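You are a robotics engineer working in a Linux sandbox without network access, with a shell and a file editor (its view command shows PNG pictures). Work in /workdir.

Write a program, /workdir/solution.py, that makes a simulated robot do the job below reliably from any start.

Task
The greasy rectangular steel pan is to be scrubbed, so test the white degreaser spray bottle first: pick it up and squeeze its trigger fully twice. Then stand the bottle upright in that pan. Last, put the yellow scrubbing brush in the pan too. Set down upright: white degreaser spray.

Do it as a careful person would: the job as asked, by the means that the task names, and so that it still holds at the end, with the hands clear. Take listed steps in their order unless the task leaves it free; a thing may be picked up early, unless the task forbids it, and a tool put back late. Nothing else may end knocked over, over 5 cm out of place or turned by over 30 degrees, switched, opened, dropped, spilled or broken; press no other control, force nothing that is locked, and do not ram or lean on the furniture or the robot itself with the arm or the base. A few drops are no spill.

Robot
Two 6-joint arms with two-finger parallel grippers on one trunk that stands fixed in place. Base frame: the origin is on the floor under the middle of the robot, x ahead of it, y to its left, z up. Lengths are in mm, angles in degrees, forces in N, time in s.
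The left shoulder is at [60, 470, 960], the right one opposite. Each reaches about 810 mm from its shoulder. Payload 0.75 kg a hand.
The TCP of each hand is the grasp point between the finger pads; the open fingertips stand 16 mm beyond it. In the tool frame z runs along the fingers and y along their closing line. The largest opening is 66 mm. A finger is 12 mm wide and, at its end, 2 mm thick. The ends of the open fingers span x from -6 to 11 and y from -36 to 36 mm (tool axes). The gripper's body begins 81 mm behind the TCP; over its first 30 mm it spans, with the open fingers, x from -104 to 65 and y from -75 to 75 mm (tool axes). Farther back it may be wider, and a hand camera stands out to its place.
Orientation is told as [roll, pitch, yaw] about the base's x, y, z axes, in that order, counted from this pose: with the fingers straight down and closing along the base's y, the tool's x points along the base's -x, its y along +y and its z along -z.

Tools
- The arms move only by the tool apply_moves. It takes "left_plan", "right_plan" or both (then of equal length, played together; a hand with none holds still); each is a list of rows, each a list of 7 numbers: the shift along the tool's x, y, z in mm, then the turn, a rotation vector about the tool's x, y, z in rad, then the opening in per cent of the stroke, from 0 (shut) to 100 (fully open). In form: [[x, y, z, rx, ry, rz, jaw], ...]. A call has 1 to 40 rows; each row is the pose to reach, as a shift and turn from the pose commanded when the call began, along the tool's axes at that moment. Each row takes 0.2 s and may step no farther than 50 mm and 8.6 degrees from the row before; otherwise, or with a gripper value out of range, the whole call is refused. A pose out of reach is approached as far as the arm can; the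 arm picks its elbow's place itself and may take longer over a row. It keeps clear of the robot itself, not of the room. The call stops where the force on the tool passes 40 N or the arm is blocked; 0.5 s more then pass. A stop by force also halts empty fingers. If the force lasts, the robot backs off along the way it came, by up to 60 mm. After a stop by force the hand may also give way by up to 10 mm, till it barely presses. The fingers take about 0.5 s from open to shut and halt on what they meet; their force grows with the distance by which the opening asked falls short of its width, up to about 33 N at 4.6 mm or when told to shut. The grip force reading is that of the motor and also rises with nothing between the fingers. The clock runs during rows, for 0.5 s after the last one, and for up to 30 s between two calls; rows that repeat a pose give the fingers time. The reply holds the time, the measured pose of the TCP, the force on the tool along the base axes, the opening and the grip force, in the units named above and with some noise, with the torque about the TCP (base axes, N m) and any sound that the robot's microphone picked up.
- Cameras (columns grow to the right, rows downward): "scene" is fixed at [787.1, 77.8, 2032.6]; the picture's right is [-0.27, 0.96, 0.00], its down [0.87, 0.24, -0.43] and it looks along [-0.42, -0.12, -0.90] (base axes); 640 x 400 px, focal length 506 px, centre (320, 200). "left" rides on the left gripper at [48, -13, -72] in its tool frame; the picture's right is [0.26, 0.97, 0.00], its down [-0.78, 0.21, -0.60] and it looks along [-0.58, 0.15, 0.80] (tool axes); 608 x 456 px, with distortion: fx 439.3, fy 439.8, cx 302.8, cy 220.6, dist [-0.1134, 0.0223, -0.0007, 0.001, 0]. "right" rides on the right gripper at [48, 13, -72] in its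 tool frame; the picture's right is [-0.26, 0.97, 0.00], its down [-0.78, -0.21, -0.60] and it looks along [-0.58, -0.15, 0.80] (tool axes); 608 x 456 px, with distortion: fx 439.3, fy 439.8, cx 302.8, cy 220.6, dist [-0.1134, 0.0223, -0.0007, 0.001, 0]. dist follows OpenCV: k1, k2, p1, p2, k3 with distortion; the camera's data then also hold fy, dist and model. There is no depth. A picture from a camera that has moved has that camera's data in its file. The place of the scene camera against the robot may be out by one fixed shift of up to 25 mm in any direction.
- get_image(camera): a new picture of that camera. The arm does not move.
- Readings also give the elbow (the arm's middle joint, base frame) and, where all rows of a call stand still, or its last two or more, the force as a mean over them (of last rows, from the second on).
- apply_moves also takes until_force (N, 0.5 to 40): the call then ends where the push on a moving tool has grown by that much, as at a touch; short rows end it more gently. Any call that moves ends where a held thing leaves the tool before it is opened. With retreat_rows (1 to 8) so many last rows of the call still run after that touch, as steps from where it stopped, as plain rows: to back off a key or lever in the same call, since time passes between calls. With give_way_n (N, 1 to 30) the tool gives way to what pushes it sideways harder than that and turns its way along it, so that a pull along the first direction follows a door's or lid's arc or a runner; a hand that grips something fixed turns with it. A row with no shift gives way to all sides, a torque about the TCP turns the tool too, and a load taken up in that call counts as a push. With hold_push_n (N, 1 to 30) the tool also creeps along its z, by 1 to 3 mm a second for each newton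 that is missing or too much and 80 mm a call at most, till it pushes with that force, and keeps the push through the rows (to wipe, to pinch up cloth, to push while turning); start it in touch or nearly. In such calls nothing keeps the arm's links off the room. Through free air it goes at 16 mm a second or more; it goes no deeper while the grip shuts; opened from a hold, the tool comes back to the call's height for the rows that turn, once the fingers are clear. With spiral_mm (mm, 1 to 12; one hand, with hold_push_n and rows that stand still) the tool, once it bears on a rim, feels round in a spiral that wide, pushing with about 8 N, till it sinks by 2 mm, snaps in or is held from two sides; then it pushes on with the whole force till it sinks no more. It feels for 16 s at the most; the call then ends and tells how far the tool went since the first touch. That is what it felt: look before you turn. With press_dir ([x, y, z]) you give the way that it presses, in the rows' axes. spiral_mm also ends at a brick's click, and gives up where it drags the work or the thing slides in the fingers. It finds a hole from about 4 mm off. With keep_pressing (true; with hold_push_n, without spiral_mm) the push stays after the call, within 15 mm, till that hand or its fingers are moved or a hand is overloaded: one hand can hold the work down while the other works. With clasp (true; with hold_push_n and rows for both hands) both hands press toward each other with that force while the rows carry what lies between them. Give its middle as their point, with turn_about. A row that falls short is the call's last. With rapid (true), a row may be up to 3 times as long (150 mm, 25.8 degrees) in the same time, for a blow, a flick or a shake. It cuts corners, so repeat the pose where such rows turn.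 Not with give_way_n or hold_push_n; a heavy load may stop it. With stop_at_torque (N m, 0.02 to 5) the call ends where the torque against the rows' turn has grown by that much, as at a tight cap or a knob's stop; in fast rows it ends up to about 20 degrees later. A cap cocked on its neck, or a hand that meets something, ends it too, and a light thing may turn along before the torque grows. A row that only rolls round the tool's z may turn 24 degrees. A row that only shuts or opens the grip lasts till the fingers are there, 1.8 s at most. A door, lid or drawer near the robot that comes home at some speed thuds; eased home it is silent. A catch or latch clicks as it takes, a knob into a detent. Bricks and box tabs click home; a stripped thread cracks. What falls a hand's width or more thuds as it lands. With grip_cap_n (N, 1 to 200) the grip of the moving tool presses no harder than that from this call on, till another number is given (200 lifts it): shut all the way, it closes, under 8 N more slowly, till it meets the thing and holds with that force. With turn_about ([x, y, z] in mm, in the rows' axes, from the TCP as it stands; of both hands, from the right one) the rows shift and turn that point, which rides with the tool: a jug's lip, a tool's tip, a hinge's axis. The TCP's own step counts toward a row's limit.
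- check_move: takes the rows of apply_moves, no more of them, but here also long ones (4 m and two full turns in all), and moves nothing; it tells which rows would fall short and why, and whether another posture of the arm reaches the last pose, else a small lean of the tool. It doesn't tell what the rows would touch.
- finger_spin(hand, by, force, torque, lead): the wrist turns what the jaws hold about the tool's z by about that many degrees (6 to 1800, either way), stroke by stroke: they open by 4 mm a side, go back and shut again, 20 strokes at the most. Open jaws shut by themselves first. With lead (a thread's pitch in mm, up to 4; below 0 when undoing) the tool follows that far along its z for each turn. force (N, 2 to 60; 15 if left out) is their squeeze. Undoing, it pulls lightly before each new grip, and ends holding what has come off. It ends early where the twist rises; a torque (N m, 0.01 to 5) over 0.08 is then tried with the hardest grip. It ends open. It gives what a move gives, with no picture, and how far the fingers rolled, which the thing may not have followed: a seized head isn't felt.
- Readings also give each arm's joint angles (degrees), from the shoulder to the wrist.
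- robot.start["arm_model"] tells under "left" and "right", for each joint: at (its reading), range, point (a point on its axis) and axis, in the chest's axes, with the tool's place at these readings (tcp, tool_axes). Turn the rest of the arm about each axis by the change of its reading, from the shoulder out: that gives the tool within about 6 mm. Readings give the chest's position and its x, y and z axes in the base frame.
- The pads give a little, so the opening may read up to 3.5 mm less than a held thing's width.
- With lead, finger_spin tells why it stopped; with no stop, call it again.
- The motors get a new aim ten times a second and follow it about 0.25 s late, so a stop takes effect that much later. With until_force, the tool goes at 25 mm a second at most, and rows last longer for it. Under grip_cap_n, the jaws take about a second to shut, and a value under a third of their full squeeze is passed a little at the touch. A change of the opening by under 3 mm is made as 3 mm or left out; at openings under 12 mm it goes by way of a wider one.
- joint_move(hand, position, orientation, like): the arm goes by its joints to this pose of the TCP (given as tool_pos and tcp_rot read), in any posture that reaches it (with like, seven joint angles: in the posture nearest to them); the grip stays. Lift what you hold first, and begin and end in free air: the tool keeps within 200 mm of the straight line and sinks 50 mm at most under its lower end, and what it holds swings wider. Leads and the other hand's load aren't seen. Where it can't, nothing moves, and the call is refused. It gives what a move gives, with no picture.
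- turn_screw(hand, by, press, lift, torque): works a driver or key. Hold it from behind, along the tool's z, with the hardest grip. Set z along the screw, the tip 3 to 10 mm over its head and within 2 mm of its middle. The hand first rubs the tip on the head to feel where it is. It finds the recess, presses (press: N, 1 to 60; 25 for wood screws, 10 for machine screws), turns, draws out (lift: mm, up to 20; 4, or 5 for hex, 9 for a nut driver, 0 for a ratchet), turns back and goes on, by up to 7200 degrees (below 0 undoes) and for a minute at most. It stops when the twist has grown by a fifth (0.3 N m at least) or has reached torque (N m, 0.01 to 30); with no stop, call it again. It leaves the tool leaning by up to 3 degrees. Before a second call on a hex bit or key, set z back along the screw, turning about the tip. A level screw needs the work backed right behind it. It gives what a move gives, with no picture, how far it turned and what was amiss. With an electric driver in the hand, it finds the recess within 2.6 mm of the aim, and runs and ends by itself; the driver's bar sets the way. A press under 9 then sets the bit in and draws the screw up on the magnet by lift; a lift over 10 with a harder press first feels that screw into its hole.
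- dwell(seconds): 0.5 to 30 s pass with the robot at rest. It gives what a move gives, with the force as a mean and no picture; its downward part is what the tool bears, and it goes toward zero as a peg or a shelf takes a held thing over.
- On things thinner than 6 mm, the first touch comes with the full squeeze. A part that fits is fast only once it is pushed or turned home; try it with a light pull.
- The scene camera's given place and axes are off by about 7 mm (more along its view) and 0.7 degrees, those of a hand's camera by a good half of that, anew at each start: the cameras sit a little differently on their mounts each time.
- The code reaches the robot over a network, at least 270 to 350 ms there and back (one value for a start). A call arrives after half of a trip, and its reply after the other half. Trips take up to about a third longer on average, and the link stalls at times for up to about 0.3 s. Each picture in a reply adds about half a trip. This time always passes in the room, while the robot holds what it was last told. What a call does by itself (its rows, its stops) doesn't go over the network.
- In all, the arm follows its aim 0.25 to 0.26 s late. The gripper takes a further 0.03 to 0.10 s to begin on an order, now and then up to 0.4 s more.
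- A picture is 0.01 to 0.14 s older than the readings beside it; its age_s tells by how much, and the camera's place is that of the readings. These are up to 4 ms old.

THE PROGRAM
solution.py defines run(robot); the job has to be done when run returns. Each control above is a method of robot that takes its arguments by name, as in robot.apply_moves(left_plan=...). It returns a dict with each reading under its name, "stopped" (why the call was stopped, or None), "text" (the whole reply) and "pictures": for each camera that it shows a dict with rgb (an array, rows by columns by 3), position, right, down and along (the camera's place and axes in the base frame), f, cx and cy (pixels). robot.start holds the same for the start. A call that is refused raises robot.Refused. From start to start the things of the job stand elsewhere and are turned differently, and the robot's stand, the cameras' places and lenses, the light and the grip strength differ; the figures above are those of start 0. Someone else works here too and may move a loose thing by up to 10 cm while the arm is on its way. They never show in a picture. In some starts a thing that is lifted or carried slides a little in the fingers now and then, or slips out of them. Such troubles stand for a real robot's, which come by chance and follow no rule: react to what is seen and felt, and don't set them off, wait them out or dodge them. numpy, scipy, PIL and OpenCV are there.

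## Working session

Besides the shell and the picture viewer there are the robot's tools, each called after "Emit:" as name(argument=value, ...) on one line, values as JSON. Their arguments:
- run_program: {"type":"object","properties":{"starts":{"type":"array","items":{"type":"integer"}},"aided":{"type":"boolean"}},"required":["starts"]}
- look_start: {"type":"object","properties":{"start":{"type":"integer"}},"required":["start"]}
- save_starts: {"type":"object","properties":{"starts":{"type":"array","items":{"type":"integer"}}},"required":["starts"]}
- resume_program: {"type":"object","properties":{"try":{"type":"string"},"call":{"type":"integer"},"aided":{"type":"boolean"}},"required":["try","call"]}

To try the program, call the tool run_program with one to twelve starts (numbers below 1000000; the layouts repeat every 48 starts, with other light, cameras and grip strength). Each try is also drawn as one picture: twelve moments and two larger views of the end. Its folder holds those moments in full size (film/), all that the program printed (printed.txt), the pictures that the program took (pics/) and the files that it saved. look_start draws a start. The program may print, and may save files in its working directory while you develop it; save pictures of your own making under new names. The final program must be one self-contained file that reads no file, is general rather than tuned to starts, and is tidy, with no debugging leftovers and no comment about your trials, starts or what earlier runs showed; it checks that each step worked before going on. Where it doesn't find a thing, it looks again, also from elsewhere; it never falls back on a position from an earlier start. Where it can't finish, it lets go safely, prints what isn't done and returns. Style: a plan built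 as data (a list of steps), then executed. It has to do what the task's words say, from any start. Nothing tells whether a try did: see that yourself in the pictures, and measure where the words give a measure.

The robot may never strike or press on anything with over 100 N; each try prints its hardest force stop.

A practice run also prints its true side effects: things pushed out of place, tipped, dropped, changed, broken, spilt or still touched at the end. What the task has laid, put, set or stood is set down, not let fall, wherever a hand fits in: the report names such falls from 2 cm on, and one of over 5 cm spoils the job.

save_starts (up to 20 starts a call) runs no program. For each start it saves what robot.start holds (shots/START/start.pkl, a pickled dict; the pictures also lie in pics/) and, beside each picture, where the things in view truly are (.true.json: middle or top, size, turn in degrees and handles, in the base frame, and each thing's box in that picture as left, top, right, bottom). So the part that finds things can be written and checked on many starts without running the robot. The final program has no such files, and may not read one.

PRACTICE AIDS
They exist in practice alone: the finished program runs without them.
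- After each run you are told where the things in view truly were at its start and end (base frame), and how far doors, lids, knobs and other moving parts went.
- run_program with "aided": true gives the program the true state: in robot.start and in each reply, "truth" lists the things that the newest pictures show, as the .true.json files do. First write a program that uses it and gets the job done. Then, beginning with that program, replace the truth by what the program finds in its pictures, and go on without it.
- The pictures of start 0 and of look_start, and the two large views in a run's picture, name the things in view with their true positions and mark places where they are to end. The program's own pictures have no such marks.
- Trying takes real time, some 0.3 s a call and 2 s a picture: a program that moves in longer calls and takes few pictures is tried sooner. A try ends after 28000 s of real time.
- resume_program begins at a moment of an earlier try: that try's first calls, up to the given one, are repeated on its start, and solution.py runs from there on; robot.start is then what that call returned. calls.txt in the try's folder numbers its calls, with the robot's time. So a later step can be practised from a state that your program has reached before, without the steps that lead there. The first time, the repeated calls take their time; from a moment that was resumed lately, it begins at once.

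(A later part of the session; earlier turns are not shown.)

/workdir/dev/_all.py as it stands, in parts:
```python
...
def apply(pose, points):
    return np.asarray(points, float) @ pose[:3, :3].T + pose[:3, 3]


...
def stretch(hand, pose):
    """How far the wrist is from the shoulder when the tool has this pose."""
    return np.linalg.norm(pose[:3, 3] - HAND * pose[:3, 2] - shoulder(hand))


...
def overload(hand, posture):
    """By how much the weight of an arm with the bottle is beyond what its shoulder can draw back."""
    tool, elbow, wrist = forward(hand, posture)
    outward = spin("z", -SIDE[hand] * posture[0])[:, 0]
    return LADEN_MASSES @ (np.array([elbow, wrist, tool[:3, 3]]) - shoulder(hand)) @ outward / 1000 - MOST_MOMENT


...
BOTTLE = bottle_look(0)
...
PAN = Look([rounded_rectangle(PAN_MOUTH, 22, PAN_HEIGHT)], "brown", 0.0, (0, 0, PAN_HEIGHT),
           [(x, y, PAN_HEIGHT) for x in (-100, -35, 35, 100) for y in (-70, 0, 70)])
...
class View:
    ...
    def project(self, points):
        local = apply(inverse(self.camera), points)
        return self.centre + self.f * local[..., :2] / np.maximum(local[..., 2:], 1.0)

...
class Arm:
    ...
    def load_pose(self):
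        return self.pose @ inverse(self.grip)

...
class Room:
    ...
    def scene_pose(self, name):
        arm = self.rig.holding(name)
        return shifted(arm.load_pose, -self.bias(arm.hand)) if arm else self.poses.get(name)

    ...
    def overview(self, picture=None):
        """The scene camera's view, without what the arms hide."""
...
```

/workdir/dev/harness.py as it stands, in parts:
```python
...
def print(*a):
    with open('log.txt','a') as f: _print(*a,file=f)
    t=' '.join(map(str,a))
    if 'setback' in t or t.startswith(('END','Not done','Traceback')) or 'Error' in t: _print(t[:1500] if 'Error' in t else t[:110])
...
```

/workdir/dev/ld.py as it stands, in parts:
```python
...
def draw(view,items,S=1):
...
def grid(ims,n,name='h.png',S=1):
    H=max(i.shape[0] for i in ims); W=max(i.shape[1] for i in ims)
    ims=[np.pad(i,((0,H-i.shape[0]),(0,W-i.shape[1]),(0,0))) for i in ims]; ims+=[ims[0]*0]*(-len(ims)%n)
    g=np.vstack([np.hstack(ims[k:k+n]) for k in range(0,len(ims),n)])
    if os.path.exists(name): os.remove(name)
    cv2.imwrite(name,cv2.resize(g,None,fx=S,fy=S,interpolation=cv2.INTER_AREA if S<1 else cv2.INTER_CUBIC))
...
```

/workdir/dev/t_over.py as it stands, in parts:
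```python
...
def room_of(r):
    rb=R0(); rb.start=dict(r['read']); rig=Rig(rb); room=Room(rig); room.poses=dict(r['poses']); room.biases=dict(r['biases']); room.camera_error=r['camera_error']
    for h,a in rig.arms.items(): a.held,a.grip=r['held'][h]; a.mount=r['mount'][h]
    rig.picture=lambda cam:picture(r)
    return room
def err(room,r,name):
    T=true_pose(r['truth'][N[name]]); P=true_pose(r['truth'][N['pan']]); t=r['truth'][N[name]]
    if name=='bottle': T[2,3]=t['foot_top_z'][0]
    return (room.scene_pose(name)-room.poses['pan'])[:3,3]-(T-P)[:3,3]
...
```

```bash
cd /workdir/dev; cat > x5.py <<'E'
from t_over import *
np.set_printoptions(suppress=True,precision=0,linewidth=200)
rows=[]
for d,n,h,name,r,sc,seen,first in S:
    if name!='bottle': continue
    room=room_of(r); a=room.rig.arms[h]; q=a.posture; t=r['truth'][N['bottle']]
    rows.append((round(overload(h,q),2),d[:3]+d[9:],h[0],q,round(stretch(h,a.pose)),round(a.load_pose[2,3]-t['foot_top_z'][0]),round(t['foot_top_z'][0])))
rows.sort(key=lambda r:-r[0])
for r in rows[:22]: print(*r)
print(np.percentile([r[0] for r in rows],[0,25,50,75,90])*100)
print(np.percentile([r[-1] for r in rows],[0,5,25,50,75,100]))
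E
python x5.py
```

```text
0.34 0412028 r [ 44.  49.  28. -96. -26. 105.] 599 8 989
0.33 0362034 r [ 51.  45.  35.  23.  -1. -19.] 593 11 993
0.33 0436027 r [  54.   44.   38.  109.   -4. -107.] 590 10 983
0.32 0412052 r [ 46.  43.  39.  98.  -6. -96.] 588 5 989
0.32 0436036 r [ 42.  43.  39. -79.  -8.  84.] 588 16 979
0.31 0402028 r [ 50.  41.  42. -31.   0.  35.] 583 3 987
0.3 0402028 r [ 49.  41.  44. -28.  -1.  32.] 581 3 986
0.3 0412028 r [ 44.  43.  38. -86. -26.  94.] 589 8 992
0.29 0362016 r [ 56.  42.  41.  93. -26. -97.] 586 0 987
0.29 0412052 r [ 46.  39.  46.  69.  -7. -67.] 578 5 988
0.29 0436018 r [ 53.  40.  46.  20.  -7. -15.] 579 10 996
0.28 0362034 r [51. 39. 45.  5. -6. -1.] 579 10 996
0.28 0424059 r [ 56.  38.  48.  55.  -8. -55.] 575 4 991
0.28 0424059 r [ 55.  38.  48.  39.  -7. -39.] 574 7 990
0.28 0436027 r [ 57.  39.  47.  63.  -8. -61.] 576 15 977
0.28 0436043 r [ 62.  38.  48.  66. -12. -75.] 574 11 982
0.27 0402028 r [49. 37. 50. -5. -4.  9.] 571 3 986
0.27 0402029 r [ 51.  37.  50.  15.  -2. -14.] 571 11 974
0.27 0402035 r [50. 38. 49. -1. -7.  2.] 574 5 999
0.27 0412028 r [49. 38. 49. -1. -6.  5.] 573 0 998
0.27 0414059 r [ 57.  38.  50.  53.  -8. -53.] 572 6 988
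0.27 0414059 r [ 55.  38.  49.  49.  -7. -48.] 573 6 990
[-43.  13.  20.  26.  29.]
[ 969.  976.  988.  992.  996. 1004.]
```

```bash
cd /workdir/dev; cat > x5.py <<'E'
from t_over import *
ims=[]
for d,n,h,name,r,sc,seen,first in S:
    if (d,n) in(('043_start6045',57),('042_start4079',33),('040_start2028',44),('043_start6027',45),('042_start4076',46),('041_start4054',33)):
        room=room_of(r); v=room.overview(); P=room.scene_pose(name)
        im=draw(v,[(BOTTLE.parts,P),(PAN.parts,room.poses['pan'])],3); u,w=(3*v.project(apply(P,(0,0,130)))).astype(int)
        ims.append(im[max(w-270,0):w+270,max(u-220,0):u+220]); print(d,v.camera[:3,3],err(room,r,name),r['truth'][N[name]].get('tilt'))
grid(ims,3)
E
python x5.py
```

```text
040_start2028 [ 722.   98. 1949.] [-10.  12.   8.] 1
041_start4054 [ 155.  180. 1954.] [  3. -14.  -2.] 3
042_start4076 [ 208. -428. 1948.] [ 4. 14.  2.] 3
042_start4079 [ 220. -314. 1981.] [ -2. -20.  10.] 5
043_start6027 [ -17.  -14. 2009.] [ 13. -11.  17.] 2
043_start6045 [ 286.  700. 1467.] [-28. -10.  22.] 3
```

View /workdir/dev/h.png

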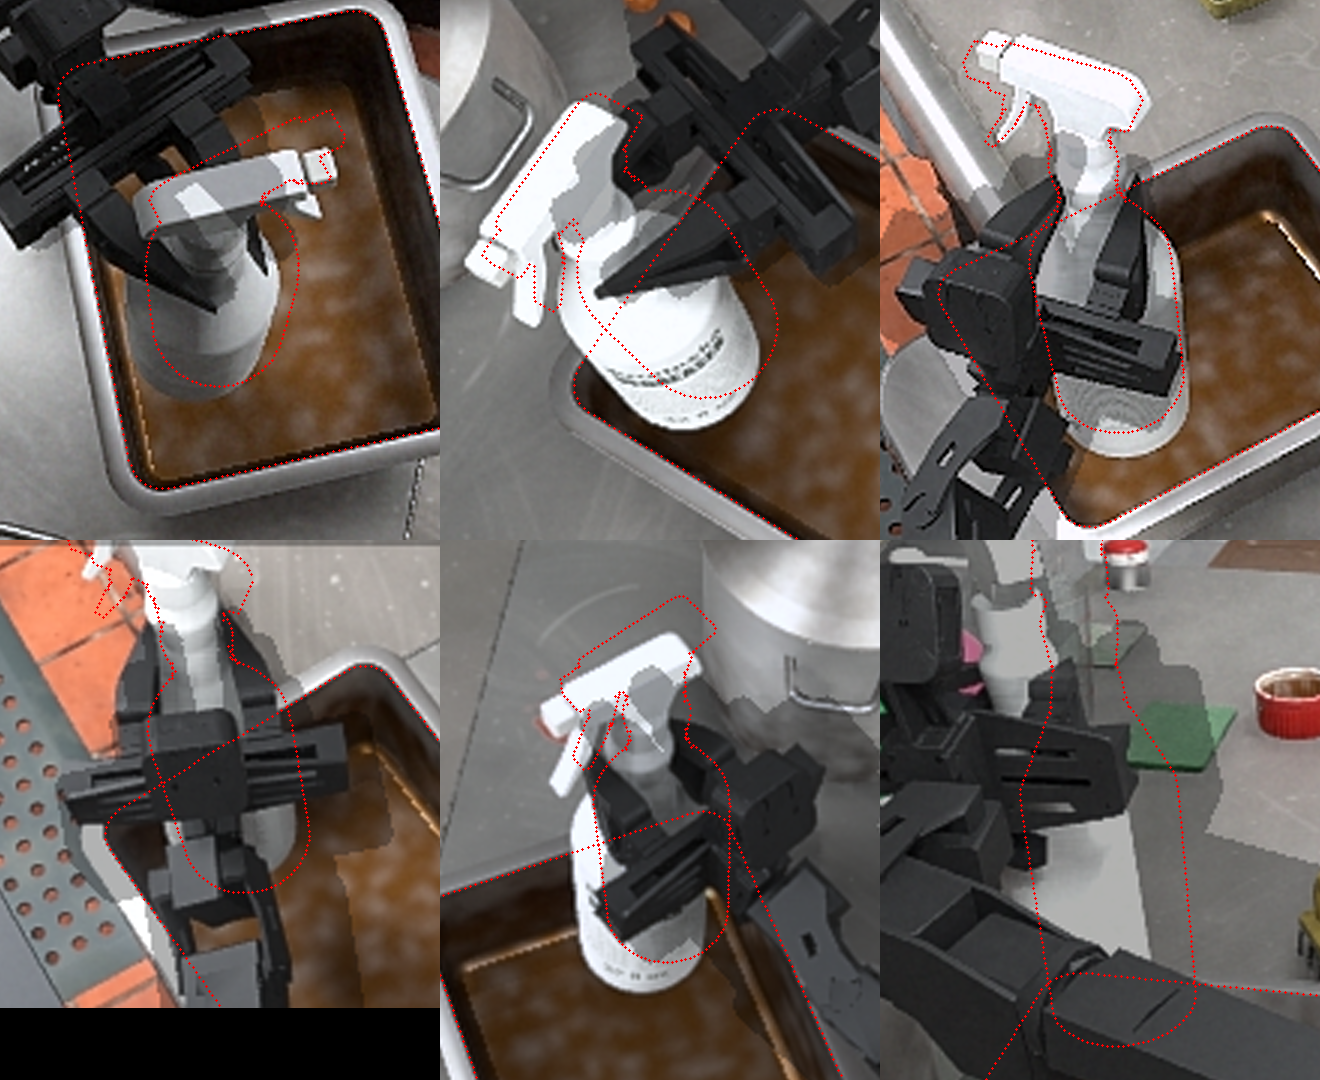

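```bash
cd /workdir/dev && wc -l src/*.py && cat src/g_room.py
```

```text
   118 src/a_geom.py
    99 src/b_kin.py
   103 src/c_shapes.py
   375 src/d_vision.py
   204 src/e_space.py
   203 src/f_robot.py
   155 src/g_room.py
   440 src/h_plans.py
   284 src/i_skills.py
   209 src/j_job.py
  2190 total
# ---------------------------------------------------------------- what is where

FINDERS = {"pan": find_pan, "bottle": find_bottle, "brush": find_brush}
GOOD_SCORE = 0.5
MOVED = 25.0        # a thing seen this far from where it was has been moved
COUNTER_SOLID = [((150, -1000, COUNTER - 200), (1200, 1000, COUNTER), 0)]


class Room:
    """The things' poses in the scene camera's frame, and how each hand's readings are off against it."""

    def __init__(self, rig):
        self.rig, self.poses = rig, {}
        self.camera_error = None
        self.biases = {}
        self.seen_by_hand = set()       # things that only a hand's camera could find

    def bias(self, hand):
        return self.biases.get(hand, self.biases.get(OTHER[hand], np.zeros(3)))

    def scene_pose(self, name):
        arm = self.rig.holding(name)
        return shifted(arm.load_pose, -self.bias(arm.hand)) if arm else self.poses.get(name)

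    def pose(self, name, hand):
        """A thing's pose by one hand's readings."""
        return shifted(self.scene_pose(name), self.bias(hand))

    def over_pan(self, point, half):
        """Whether a point is within a rectangle round the pan's middle."""
        return "pan" in self.poses and (np.abs(apply(inverse(self.poses["pan"]), point)[:2]) < half).all()

    def in_pan(self, name):
        return name in self.poses and self.over_pan(self.poses[name][:3, 3], PAN_BOTTOM - 15)

    def solids(self, hand, without=()):
        """The counter, the things and the other arm by one hand's readings, as a list of (solid, pose)."""
        arm, other = self.rig.arms[hand], self.rig.arms[OTHER[hand]]
        solids = [(SOLID[name], self.scene_pose(name)) for name in SOLID
                  if name not in without and name != arm.held and self.scene_pose(name) is not None]
        if "counter" not in without:
            solids.append((COUNTER_SOLID, np.eye(4)))
        if "arm" not in without:
            solids += [(solid, shifted(pose, -self.bias(other.hand)))
                       for solid, pose in arm_solids(other.hand, other.posture, other.opening)]
        return [(solid, shifted(pose, self.bias(hand))) for solid, pose in solids]

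    def unseen(self, hand):
        """Where other things may stand: tall ones beyond the pan and along the wall, low ones at the back and side."""
        pan = self.poses.get("pan", standing(400, 100, COUNTER, 0))
        (x, y), back = pan[:2, 3], max(apply(pan, rounded_rectangle(PAN_OUTSIDE, 30, 0))[:, 0].max(), 550)
        boxes = [((800, -1000, COUNTER), (1200, 1000, 1700), 0),
                 ((back + 130, y - 140, COUNTER), (1200, y + 100, COUNTER + 130), 100),
                 ((max(x + 170, 560), -1000, COUNTER), (1200, 1000, COUNTER + 50), 0),
                 ((420, -1000, COUNTER), (1200, y - 630, COUNTER + 50), 0)]
        return [(boxes, pose_of(self.bias(hand)))]

    def overview(self, picture=None):
        """The scene camera's view, without what the arms hide."""
        picture = picture or self.rig.picture("scene")
        view = View(picture, shifted(View.camera_of(picture), -(self.camera_error or 0.0) * UP))
        for arm in self.rig.arms.values():
            for solid, pose in arm_solids(arm.hand, arm.posture, arm.opening):
                view.hide([corners_of(*box) for box in solid], shifted(pose, -self.bias(arm.hand)),
                          3 if arm.hand in self.biases else 8)
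        return view

    def survey(self, view=None):
        """Looks where the things that are not in a hand stand now."""
        view = view or self.overview()
        for name in ("bottle", "brush"):
            if self.rig.holding(name):
                view.hide(LOOK[name].parts, self.scene_pose(name), 4)
        for name in FINDERS:
            if not self.rig.holding(name):
                self.locate(view, name)
                if name == "bottle" and name in self.poses:
                    view.hide(BOTTLE.parts, self.poses[name], 2)

    def locate(self, view, name):
        """Checks a thing at its last place, and else searches for it; one that has left that place is forgotten."""
        still = None
        if name in self.poses:
            still = view.fit(LOOK[name], self.poses[name], np.array([6, 6, 3, 0.3, 0.3, 3]), (4, 3, 3))
            if still.score > 0.72 and still.seen > 0.5:
                if still.seen > 0.8:
                    self.note(view, name, still.pose)
                return
        found = FINDERS[name](view)
        if found and found.score > GOOD_SCORE and found.seen > 0.4 and (not still or found.worth > still.worth + 0.08):
            if name == "pan" and self.camera_error is None and found.score > 0.8 and found.seen > 0.8:
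                self.camera_error = found.pose[2, 3] - COUNTER
                view.camera = shifted(view.camera, -self.camera_error * UP)
                found.pose = shifted(found.pose, -self.camera_error * UP)
            self.note(view, name, found.pose)
        elif still and still.seen > 0.4 and still.score < 0.7 * GOOD_SCORE and name not in self.seen_by_hand:
            del self.poses[name]

    def note(self, view, name, pose):
        """Takes down a fitted pose, slid along the line of sight until it stands on the counter or in the pan."""
        middle, yaw = apply(pose, LOOK[name].middle), yaw_of(pose)
        level = COUNTER + (PAN_FLOOR if name != "pan" and self.over_pan(middle, PAN_BOTTOM) else 0)
        middle = view.at_height(view.project(middle), level + LOOK[name].middle[2])
        if name in self.poses:      # from afar, a thing's two ends are easily mistaken for each other
            before = self.poses[name]
            if name == "pan":
                yaw += 180 * round((yaw_of(before) - yaw) / 180)
            elif np.hypot(*(middle - before[:3, 3])[:2]) < 40 and abs(wrap(yaw - yaw_of(before))) > 35:
                yaw = yaw_of(before)
        self.poses[name] = standing(middle[0], middle[1], level, yaw)

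    def missing(self):
        return [name for name in SOLID if self.scene_pose(name) is None]

    def look_out(self, arm):
        """Searches with a hand's camera for what the scene camera doesn't show."""
        view = arm.look()
        for name in self.missing():
            found = find_from_afar(view, LOOK[name])
            if found and found.score > 0.68:
                x, y, _ = apply(found.pose, LOOK[name].middle) - self.bias(arm.hand)
                self.poses[name] = standing(x, y, COUNTER, yaw_of(found.pose))
                self.seen_by_hand.add(name)

    def sight(self, arm, name, expected, slack, all_round):
        """A thing's pose by a hand's camera, or None where it is not about where it is expected."""
        view = arm.look()
        found = likely(find_about(view, LOOK[name], expected, slack))
        if all_round or slack > MOVED and not found:
            other = likely(surest(find_near(view, LOOK[name], expected, range(turn - 24, turn + 25, 12), slack)
                                  for turn in range(60, 360, 60)))
            if other and not (found and found.worth > other.worth - 0.03):
                found = other
        return found.pose if found else None

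    def note_bias(self, hand, name, seen):
        """Takes down how a hand's readings are off, from the pose in which its camera sees a thing."""
        if name not in self.seen_by_hand or self.rig.holding(name):
            self.biases[hand] = apply(seen, LOOK[name].middle) - apply(self.scene_pose(name), LOOK[name].middle)

    def check_over_pan(self, arm):
        """Corrects a hand's bias by how what it holds stands to the pan in the scene camera's picture."""
        name, view = arm.held, self.overview()
        expected = self.scene_pose(name)
        found = view.search(LOOK[name], [expected], 14, 1)
        pose = slid_on_level(view, LOOK[name], expected, found[0][2])
        held = view.fit(LOOK[name], pose, np.array([15, 15, 3, 3, 3, 5]), (5, 3, 3))
        self.survey(view)
        if "pan" not in self.poses:
            raise Setback("the pan is no longer seen")
        if held.score > 0.6 and held.seen > 0.45:
            self.biases[arm.hand] = self.bias(arm.hand) + (expected - held.pose)[:3, 3] * (1, 1, 0)
        return held
```

```bash
cd /workdir/dev && cat src/h_plans.py
```

```text
# ---------------------------------------------------------------- choosing grips and places
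# Every choice is the cheapest of a set of candidates; the cost grows as an arm nears its limits
# or a gap gets narrow, and is infinite where it can't be done.

WAIST, HOLD_DIP = 209.0, -8.0
BRUSH_DIPS = (88, 74, 60, 48)
HELD_DIPS = (116, 102, *BRUSH_DIPS, 34, 20)     # a brush may pivot in the fingers
LIFT, OVER_RIM = 60.0, PAN_HEIGHT + 36
BOTTLE_GIRTH = ((150, 195, 215, 235, 320, 350), (42, 22, 22, 55, 55, 0))     # heights, and its reach there
SECOND_PICK = 3.0       # the cost of setting a thing down on the way to take it anew


def over(value, limit, scale):
    return (max(0.0, value - limit) / scale) ** 2


def tightness(gap, roomy, least):
    return np.inf if gap < least else over(-gap, -roomy, 0.4 * (roomy - least))


def easiest_posture(hand, pose):
    """The posture with the least roll; fingers that point upward never have the wrist rolled over."""
    usable = [p for p in postures(hand, pose, 8) if pose[2, 2] < 0 or p[4] < 0 or abs(p[3]) < 45]
    return min(usable, key=lambda p: abs(p[3]) + 0.3 * abs(p[5]), default=None)


def strain(hand, pose):
    span = stretch(hand, pose)
    posture = easiest_posture(hand, pose) if span < 600 else None
    if posture is None:
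        return np.inf
    roll, bend, hand_roll = np.abs(posture[3:])
    return (over(span, 530, 45) + over(span, 565, 12) + over(-span, -300, 50) + over(posture[0], 75, 12)
            + over(roll, 45, 60) + over(hand_roll, 100, 50)
            + over(bend, 85 if posture[4] > 0 else 55, 35) + over(-bend, -18, 7.5))


def waist_grip(bearing):
    """The tool's pose in the bottle's frame when it holds the waist of the neck."""
    return tool_pose((0, 0, WAIST), bearing, HOLD_DIP) @ pose_of((0, 0, 4))


def grip_bearing(grip):
    return int(wrap(10 * round(heading(grip[:3, 2]) / 10)))


def waist_approach(grip):
    ahead = unit(grip[:3, 2] * (1, 1, 0))
    return [shifted(grip, -gap * ahead) for gap in (135, 80, 45, 0)]


def handle_grip(end, dip):
    """The tool's pose in the brush's frame when it holds the middle of the handle."""
    return tool_pose((-5, 0, 70), end, dip)


def handle_approach(grip):
    return [grip @ pose_of((35, 0, -105)), grip @ pose_of((8, 0, -55)), grip]


def trigger_pose(side, yaw, across, depth, lower=0.0):
    """The tool's pose in the bottle's frame with one finger before the trigger and one behind the collar.

    `yaw` turns the fingers from square toward the bottle's back, `across` is the offset of their middle
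    toward the trigger, and `depth` is how far their tips are past the bottle's axis."""
    return tool_pose((0, 0, 247), -side * (90 + yaw), 18) @ pose_of((lower - 2.7, side * across, depth - 16.6))


def trigger_approach(side):
    """Trigger and collar together fill the open fingers, so the fingers go in aslant."""
    return [trigger_pose(side, 42, 11.5, depth, lower)
            for depth, lower in ((-125, 22), (-80, 6), (-48, 0), (-20, 0), (7, 0))]


def trigger_seat(side):
    return trigger_pose(side, 10, 14, 11)


APPROACH = {"bottle": waist_approach, "brush": handle_approach}


def over_rim(hand, name, goal):
    """The tool's pose above a goal with the thing over the pan's rim; a brush may lean for more reach."""
    tool = shifted(goal, OVER_RIM * UP)
    outward = unit((goal[:3, 3] - shoulder(hand)) * (1, 1, 0))
    for lean in (0, 8, 16, 24) if name == "brush" else (0,):
        above = turned(tool, turn_matrix(np.radians(lean) * np.cross(outward, UP)), tool[:3, 3])
        above = shifted(above, 1.3 * lean * UP)
        if stretch(hand, above) < 578:
            break
    return above


def short_of(hand, tool):
    """A pose a little nearer the shoulder, from which all corrections lead outward."""
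    return shifted(tool, -12 * unit((tool[:3, 3] - shoulder(hand)) * (1, 1, 0)))


def anywhere(pose):
    return True


class Planner:
    """Choices for one hand, given where things stand now."""

    def __init__(self, room, hand):
        self.room, self.hand = room, hand
        self.floor = COUNTER + room.bias(hand)[2]
        self.unseen = Obstacles(room.unseen(hand))

    @cached_property
    def pan(self):
        return self.room.pose("pan", self.hand)

    @cache
    def around(self, name, *without):
        """What is in the way of handling a thing; by the brush's turn the bottle has left the counter."""
        gone = () if self.room.in_pan("bottle") else ("bottle",)
        return Obstacles(self.room.solids(self.hand, ("arm", name, *gone, *without)))

    def bearings(self, place, widest):
        radial = 10 * round(heading(place - shoulder(self.hand)) / 10)
        return range(radial - widest, radial + widest + 1, 10)

    def effort(self, tool):
        """The cost of a pose of the tool, raised for each time that it has ended badly."""
        shunned = self.room.rig.arms[self.hand].shunned
        times = sum(distance(tool, pose) < 40 and angle_between(tool, pose) < 15 for pose in shunned)
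        return strain(self.hand, tool) + 3 * times

    def handling(self, tools, least, name, *without):
        """The cost of taking the hand through some poses at a thing, no nearer than `least` to anything else."""
        cost = max(self.effort(tool) for tool in tools)
        if cost == np.inf:
            return cost
        around, cloud = self.around(name, *without), NARROW_CLOUD if name == "brush" else HAND_CLOUD
        gap = min(around.arm_gap(self.hand, easiest_posture(self.hand, tool), cloud) for tool in tools)
        doubt = min(self.unseen.gap(cloud, tool) for tool in tools)
        return cost + over(-gap, -28, 9) + min(over(-doubt, -15, 15), 8) if gap > least else np.inf

    def taking(self, name, pose, grip):
        stages = APPROACH[name](grip)
        cost = self.handling([pose @ stages[0], pose @ stages[-1]], -4 if name == "brush" else 6, name)
        return max(cost, strain(self.hand, over_rim(self.hand, name, pose @ grip)))

    def putting(self, name, pose, grip, *without):
        cost = self.handling([pose @ grip, over_rim(self.hand, name, pose @ grip)], 6, name, *without)
        if cost == np.inf or name == "bottle" and easiest_posture(self.hand, pose @ waist_approach(grip)[1]) is None:
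            return np.inf
        return cost + min(over(-self.unseen.gap(CLOUD[name], shifted(pose, LIFT * UP)), -10, 15), 8)

    # -- where to hold the bottle for the other hand

    @cached_property
    def stations(self):
        """(cost, place) of the places for the bottle's foot, low over the counter or else over the rim."""
        found = []
        for x, y in itertools.product((330, 380, 430), range(-200, 251, 50)):
            below = self.around("bottle", "counter").gap(CLOUD["bottle"][:56], standing(x, y, self.floor, 0))
            outside = (np.abs(apply(inverse(self.pan), (x, y, 0))[:2]) > PAN_MOUTH).any()
            if below > 25 and outside:
                found.append((0.0, (x, y, self.floor + LIFT)))
            found.append((1.0 if below > 10 else 2.0, (x, y, self.floor + OVER_RIM)))
        return found

    @cache
    def holding_at(self, place, bearing):
        """(cost, the shoulder's angle, the largest one to come from) for holding the bottle at a station."""
        tool = standing(*place, 0) @ waist_grip(bearing)
        cost = self.effort(tool)
        if cost == np.inf:
            return cost, 0, 0
        posture = easiest_posture(self.hand, tool)
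        return cost, int(np.ceil(posture[1])), farthest_lean(self.hand, posture)

    @cache
    def squeezing_at(self, place, yaw):
        """(cost, side) for the other hand to work the trigger of a bottle that is held like this."""
        bottle, hand = standing(*place, yaw), OTHER[self.hand]
        side = 1 if apply(inverse(bottle), shoulder(hand))[1] > 0 else -1
        stages = trigger_approach(side)
        return max(strain(hand, bottle @ tool) for tool in (stages[0], stages[-1], trigger_seat(side))), side

    @staticmethod
    @cache
    def crowding(held_at, side):
        """The cost of the two hands' nearness to each other, and of a holding finger under the trigger's tip."""
        holder = Obstacles([(GRIPPER_SOLID + finger_solid(32), waist_grip(held_at))])
        gap = min(holder.gap(HAND_CLOUD, tool) for tool in (trigger_approach(side)[-1], trigger_seat(side)))
        return np.inf if gap < 2.5 else over(-gap, -9, 4) + 2 * (95 < abs(held_at) < 165)

    # -- where to put things

    def counter_places(self, depths=(320, 350, 390, 440, 490)):
        places = [np.array([x, y, self.floor]) for x in depths for y in range(-310, 121, 30)]
        return [place for place in places if not self.room.over_pan(place - self.room.bias(self.hand), PAN_OUTSIDE)]

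    def spot_below(self, load):
        """The pose of a held thing if it were set straight down, on the counter or in the pan."""
        inside = self.room.over_pan(load[:3, 3] - self.room.bias(self.hand), PAN_BOTTOM)
        return standing(*load[:2, 3], self.floor + PAN_FLOOR * inside, yaw_of(load))

    def within_swing(self, arm):
        """The spots that a held thing gets over if only the waist and the wrist turn, which they always can."""
        load, wrist = arm.load_pose, forward(self.hand, arm.posture)[2]
        return [self.spot_below(turned(turned(load, spin("z", turn), wrist), spin("z", swing), shoulder(self.hand)))
                for swing in range(-45, 46, 3) for turn in range(-90, 91, 18)]

    def counter_options(self, arm):
        """(cost, pose) for setting a held thing down on the counter, cheapest first; a swing's spots come last."""
        name, grip = arm.held, arm.grip

        def ranked(poses):
            options = [(cost + self.putting(name, pose, grip), pose) for pose in poses
                       if pose[2, 3] == self.floor and (cost := self.room_for(name, pose)) < np.inf]
            return sorted((option for option in options if option[0] < np.inf), key=lambda option: option[0])

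        poses = [standing(*place, bearing - heading(grip[:3, 2]))
                 for place in self.counter_places(range(320, 611, 40))[::2]
                 for bearing in self.bearings(place, 80)[::2]]
        if name == "bottle":
            poses = [pose for pose in poses if self.comes_from(arm.lean, shifted(pose @ grip, LIFT * UP))]
        yield from ranked(poses + [self.spot_below(arm.load_pose)])
        yield from ranked(self.within_swing(arm))

    def pan_options(self, arm):
        """(cost, pose) for standing the held bottle in the empty pan, cheapest first."""
        held_at = heading(arm.grip[:3, 2])
        options = [(cost, standing(*place, bearing - held_at))
                   for cost, place, bearing, farthest in self.bottle_places if arm.lean <= farthest]
        for pose in self.within_swing(arm):
            margin = (PAN_BOTTOM - BOTTLE_RADIUS - np.abs((inverse(self.pan) @ pose)[:2, 3])).min()
            if margin > 8:
                options.append((2 + tightness(margin, 24, 0) + self.putting("bottle", pose, arm.grip), pose))
        return sorted((option for option in options if option[0] < np.inf), key=lambda option: option[0])

    def comes_from(self, lean, tool):
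        """Whether the arm with the bottle gets to a pose from where its shoulder has this angle."""
        posture = easiest_posture(self.hand, tool)
        return posture is not None and (lean <= posture[1] or lean <= farthest_lean(self.hand, posture))

    @cached_property
    def bottle_places(self):
        """(cost, place, bearing, the largest shoulder angle to come from) in the empty pan, cheapest first."""
        found = []
        for margin, x, y in itertools.product((24, 12), (-1, -0.5, 0, 0.5, 1), (-1, 0, 1)):
            place = apply(self.pan, (*(PAN_BOTTOM - BOTTLE_RADIUS - margin) * (x, y), PAN_FLOOR))
            for bearing in self.bearings(place, 80)[::2] if abs(x) == 1 or y else ():
                pose, grip = standing(*place, 0), waist_grip(bearing)
                cost = self.putting("bottle", pose, grip) + tightness(margin, 24, 0)
                if cost < np.inf:
                    above = over_rim(self.hand, "bottle", pose @ grip)
                    posture = easiest_posture(self.hand, short_of(self.hand, above))
                    if posture is not None:
                        found.append((cost, tuple(place), bearing, farthest_lean(self.hand, posture)))
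        return sorted(found)

    def room_for(self, name, pose):
        """The cost of a place on the counter by its nearness to the other things and to the front edge."""
        foot = CLOUD[name][CLOUD[name][:, 2] <= PAN_HEIGHT]
        gap = min(self.around(name, "counter").gap(foot, shifted(pose, up * UP)) for up in (0, LIFT))
        return tightness(gap, 35, 12) + over(-apply(pose, foot)[:, 0].min(), -280, 20)

    @cache
    def brush_places(self, dip):
        """(cost, the brush's pose, the points swept on the way down) in the empty pan, cheapest first."""
        found, grip = [], handle_grip(0, dip)
        cloud = np.concatenate([apply(inverse(grip), CLOUD["brush"]), NARROW_CLOUD])
        for yaw in range(0, 360, 15):
            spare = PAN_BOTTOM - np.abs(CLOUD["brush"] @ spin("z", yaw).T).max(0)[:2]
            for margin, x, y in itertools.product((22, 10), (-1, 0, 1), (-1, 0, 1)):
                offset = np.maximum(spare - margin, 0) * (x, y)
                pose = self.pan @ standing(*offset, PAN_FLOOR, yaw)
                ahead = abs(wrap(yaw_of(pose) - heading(pose[:3, 3] - shoulder(self.hand))))
                if (x or y) and ahead < (125 if dip > 80 else 80) and stretch(self.hand, pose @ grip) < 590:
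                    cost = self.putting("brush", pose, grip, "bottle") + tightness(min(spare - abs(offset)), 22, 0)
                    if cost < np.inf:
                        above = over_rim(self.hand, "brush", pose @ grip)
                        way = (blend(pose @ grip, above, share) for share in (0, 0.5, 1))
                        found.append((cost, pose, np.concatenate([apply(tool, cloud) for tool in way])))
        return sorted(found, key=lambda place: place[0])

    def brush_place(self, foot, dip):
        """(cost, the brush's pose) of the best place beside a bottle with this foot, for a grip at end 0."""
        best = (np.inf, None)
        for cost, pose, swept in self.brush_places(dip):
            if cost >= best[0]:
                break
            gap = (np.hypot(*(swept - foot)[:, :2].T) - np.interp(swept[:, 2] - foot[2], *BOTTLE_GIRTH)).min()
            best = min(best, (cost + tightness(gap, 32, 8), pose), key=lambda b: b[0])
        return best

    @cache
    def brush_grip(self, dip):
        """(cost, grip) for taking the brush from where it lies."""
        return self.brush_grip_at(self.room.pose("brush", self.hand), dip)

    def brush_grip_at(self, pose, dip):
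        return min(((self.taking("brush", pose, handle_grip(end, dip)), handle_grip(end, dip)) for end in (0, 180)),
                   key=lambda option: option[0])


class Choices:
    """Choices that weigh both hands and the steps still to come."""

    def __init__(self, room):
        self.room = room
        self.planners = {hand: Planner(room, hand) for hand in SIDE}

    def for_other(self, hand, pose):
        """A pose by one hand's readings, told by the other's."""
        return shifted(pose, self.room.bias(OTHER[hand]) - self.room.bias(hand))

    @cache
    def brush_stop(self, hand, dip, next_dip):
        """(cost, pose) for laying the brush on the counter, held at end 0, for the other hand to take."""
        giver, taker, best = self.planners[hand], self.planners[OTHER[hand]], (np.inf, None)
        for place in giver.counter_places():
            between = heading(place - shoulder(hand)) + SIDE[hand] * np.array([0, 20, 40, 60, 80, -20])
            for yaw in 15 * np.round(between / 15):
                pose = standing(*place, yaw)
                handed = self.for_other(hand, pose)
                if (stretch(hand, pose @ handle_grip(0, dip)) < 590
                        and min(stretch(taker.hand, handed @ handle_grip(end, next_dip)) for end in (0, 180)) < 590):
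                    cost = giver.room_for("brush", pose)
                    if cost < best[0]:
                        cost += giver.putting("brush", pose, handle_grip(0, dip))
                    if cost < best[0]:
                        best = min(best, (cost + taker.brush_grip_at(handed, next_dip)[0], pose), key=lambda b: b[0])
        return best

    @cache
    def brush_fetch(self, hand, dip):
        """(cost, the hand that takes it first, that grip) for getting the brush into a hand at this dip."""
        if "brush" not in self.room.poses:
            return 0.0, hand, None
        cost, grip = self.planners[hand].brush_grip(dip)
        best = (cost, hand, grip)
        for first_dip in BRUSH_DIPS[:3]:
            cost, grip = self.planners[OTHER[hand]].brush_grip(first_dip)
            if cost + SECOND_PICK < best[0]:
                cost += SECOND_PICK + self.brush_stop(OTHER[hand], first_dip, dip)[0]
                best = min(best, (cost, OTHER[hand], grip), key=lambda b: b[0])
        return best

    def brush_use(self, hand, dip, foot):
        """(cost, pose, whether in the pan) of where to lay a brush that is held at end 0: in the pan, or on the way."""
        cost, pose = self.planners[hand].brush_place(foot + self.room.bias(hand), dip)
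        best = (cost, pose, True)
        for next_dip in BRUSH_DIPS:
            cost = SECOND_PICK + self.planners[OTHER[hand]].brush_place(foot + self.room.bias(OTHER[hand]), next_dip)[0]
            if cost < best[0]:
                stop_cost, pose = self.brush_stop(hand, dip, next_dip)
                best = min(best, (cost + stop_cost, pose, False), key=lambda b: b[0])
        return best

    @cache
    def brush_way(self, x, y):
        """(cost, the hand that puts it, its dip) for getting the brush into the pan beside the bottle's foot."""
        foot = np.array([x, y, COUNTER + PAN_FLOOR])
        options = sorted((planner.brush_place(foot + self.room.bias(hand), dip)[0], hand, dip)
                         for hand, planner in self.planners.items() for dip in BRUSH_DIPS)
        best = (np.inf, None, None)
        for cost, hand, dip in options:
            if cost < best[0]:
                best = min(best, (cost + self.brush_fetch(hand, dip)[0], hand, dip), key=lambda b: b[0])
        return best

    # `lean` is the shoulder's angle of the arm that has the bottle, rounded up, and `passable` tells
    # whether it finds a way to a pose of the bottle; for later steps that is taken for granted.

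    def with_brush_room(self, hand, options, passable=anywhere):
        """The cheapest (cost, pose) of some for the bottle in the pan, with the brush's way in counted too."""
        best = (np.inf, None)
        for cost, pose in options:
            if cost < best[0]:
                cost += min(self.brush_way(*np.round(pose[:3, 3] - self.room.bias(hand))[:2])[0], 30)
                if cost < best[0] and passable(pose):
                    best = (cost, pose)
        return best

    @cache
    def bottle_place(self, hand, lean=-90):
        """The cost of standing the bottle in the pan and laying the brush beside it."""
        options = [(cost, pose_of(place)) for cost, place, _, most in self.planners[hand].bottle_places if lean <= most]
        return self.with_brush_room(hand, options)[0]

    @cached_property
    def least_place(self):
        return min(self.bottle_place(hand) for hand in SIDE)

    @cache
    def station(self, hand, lean, held_at, passable=anywhere):
        """(cost with the steps after it, the bottle's pose, the side to come from) for squeezing."""
        planner, best = self.planners[hand], (np.inf, None, None)
        for least, place in planner.stations:
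            for bearing in planner.bearings(place, 80):
                cost, next_lean, farthest = planner.holding_at(place, bearing)
                if least + cost + self.least_place < best[0] and lean <= farthest:
                    yaw = wrap(bearing - held_at)
                    squeezing, side = planner.squeezing_at(place, yaw)
                    cost += least + squeezing + planner.crowding(held_at, side)
                    if cost + self.least_place < best[0]:
                        cost += min(self.bottle_place(hand, next_lean), self.cost_anew(next_lean))
                        if cost < best[0] and passable(pose := standing(*place, yaw)):
                            best = (cost, pose, side)
        return best

    def cost_anew(self, lean):
        """About what is still to be done with the bottle costs if it is first set down and taken anew."""
        return 2.5 * SECOND_PICK + self.least_place + over(lean, 25, 12)

    def bottle_grip(self, poses, squeeze, reluctance=0.0):
        """(cost, hand, grip) for taking the bottle, given its pose by each hand's readings."""
        options = []
        for hand, pose in poses.items():
            for bearing in self.planners[hand].bearings(pose[:3, 3], 60):
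                grip = waist_grip(grip_bearing(waist_grip(bearing - yaw_of(pose))))
                options.append((self.planners[hand].taking("bottle", pose, grip), hand, grip))
        best = (np.inf, None, None)
        for cost, hand, grip in sorted(options, key=lambda option: option[0]):
            if cost + self.least_place < best[0]:
                lean = int(np.ceil(easiest_posture(hand, poses[hand] @ grip)[1] + 2))
                use = self.station(hand, lean, grip_bearing(grip))[0] if squeeze else self.bottle_place(hand, lean)
                cost += min(use, self.cost_anew(lean) + reluctance)
                best = min(best, (cost, hand, grip), key=lambda b: b[0])
        return best

    def bottle_stop(self, arm, squeeze, passable):
        """(cost, pose) for standing the held bottle on the counter so that it is best taken anew."""
        best = (np.inf, None)
        for rank, (cost, pose) in enumerate(self.planners[arm.hand].counter_options(arm)):
            if best[0] < np.inf and (rank > 60 or cost + SECOND_PICK + self.least_place + 1 > best[0]):
                break
            poses = {arm.hand: pose, OTHER[arm.hand]: self.for_other(arm.hand, pose)}
            cost += SECOND_PICK + self.bottle_grip(poses, squeeze, 10)[0]
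            if cost < best[0] and passable(pose):
                best = (cost, pose)
        return best
```

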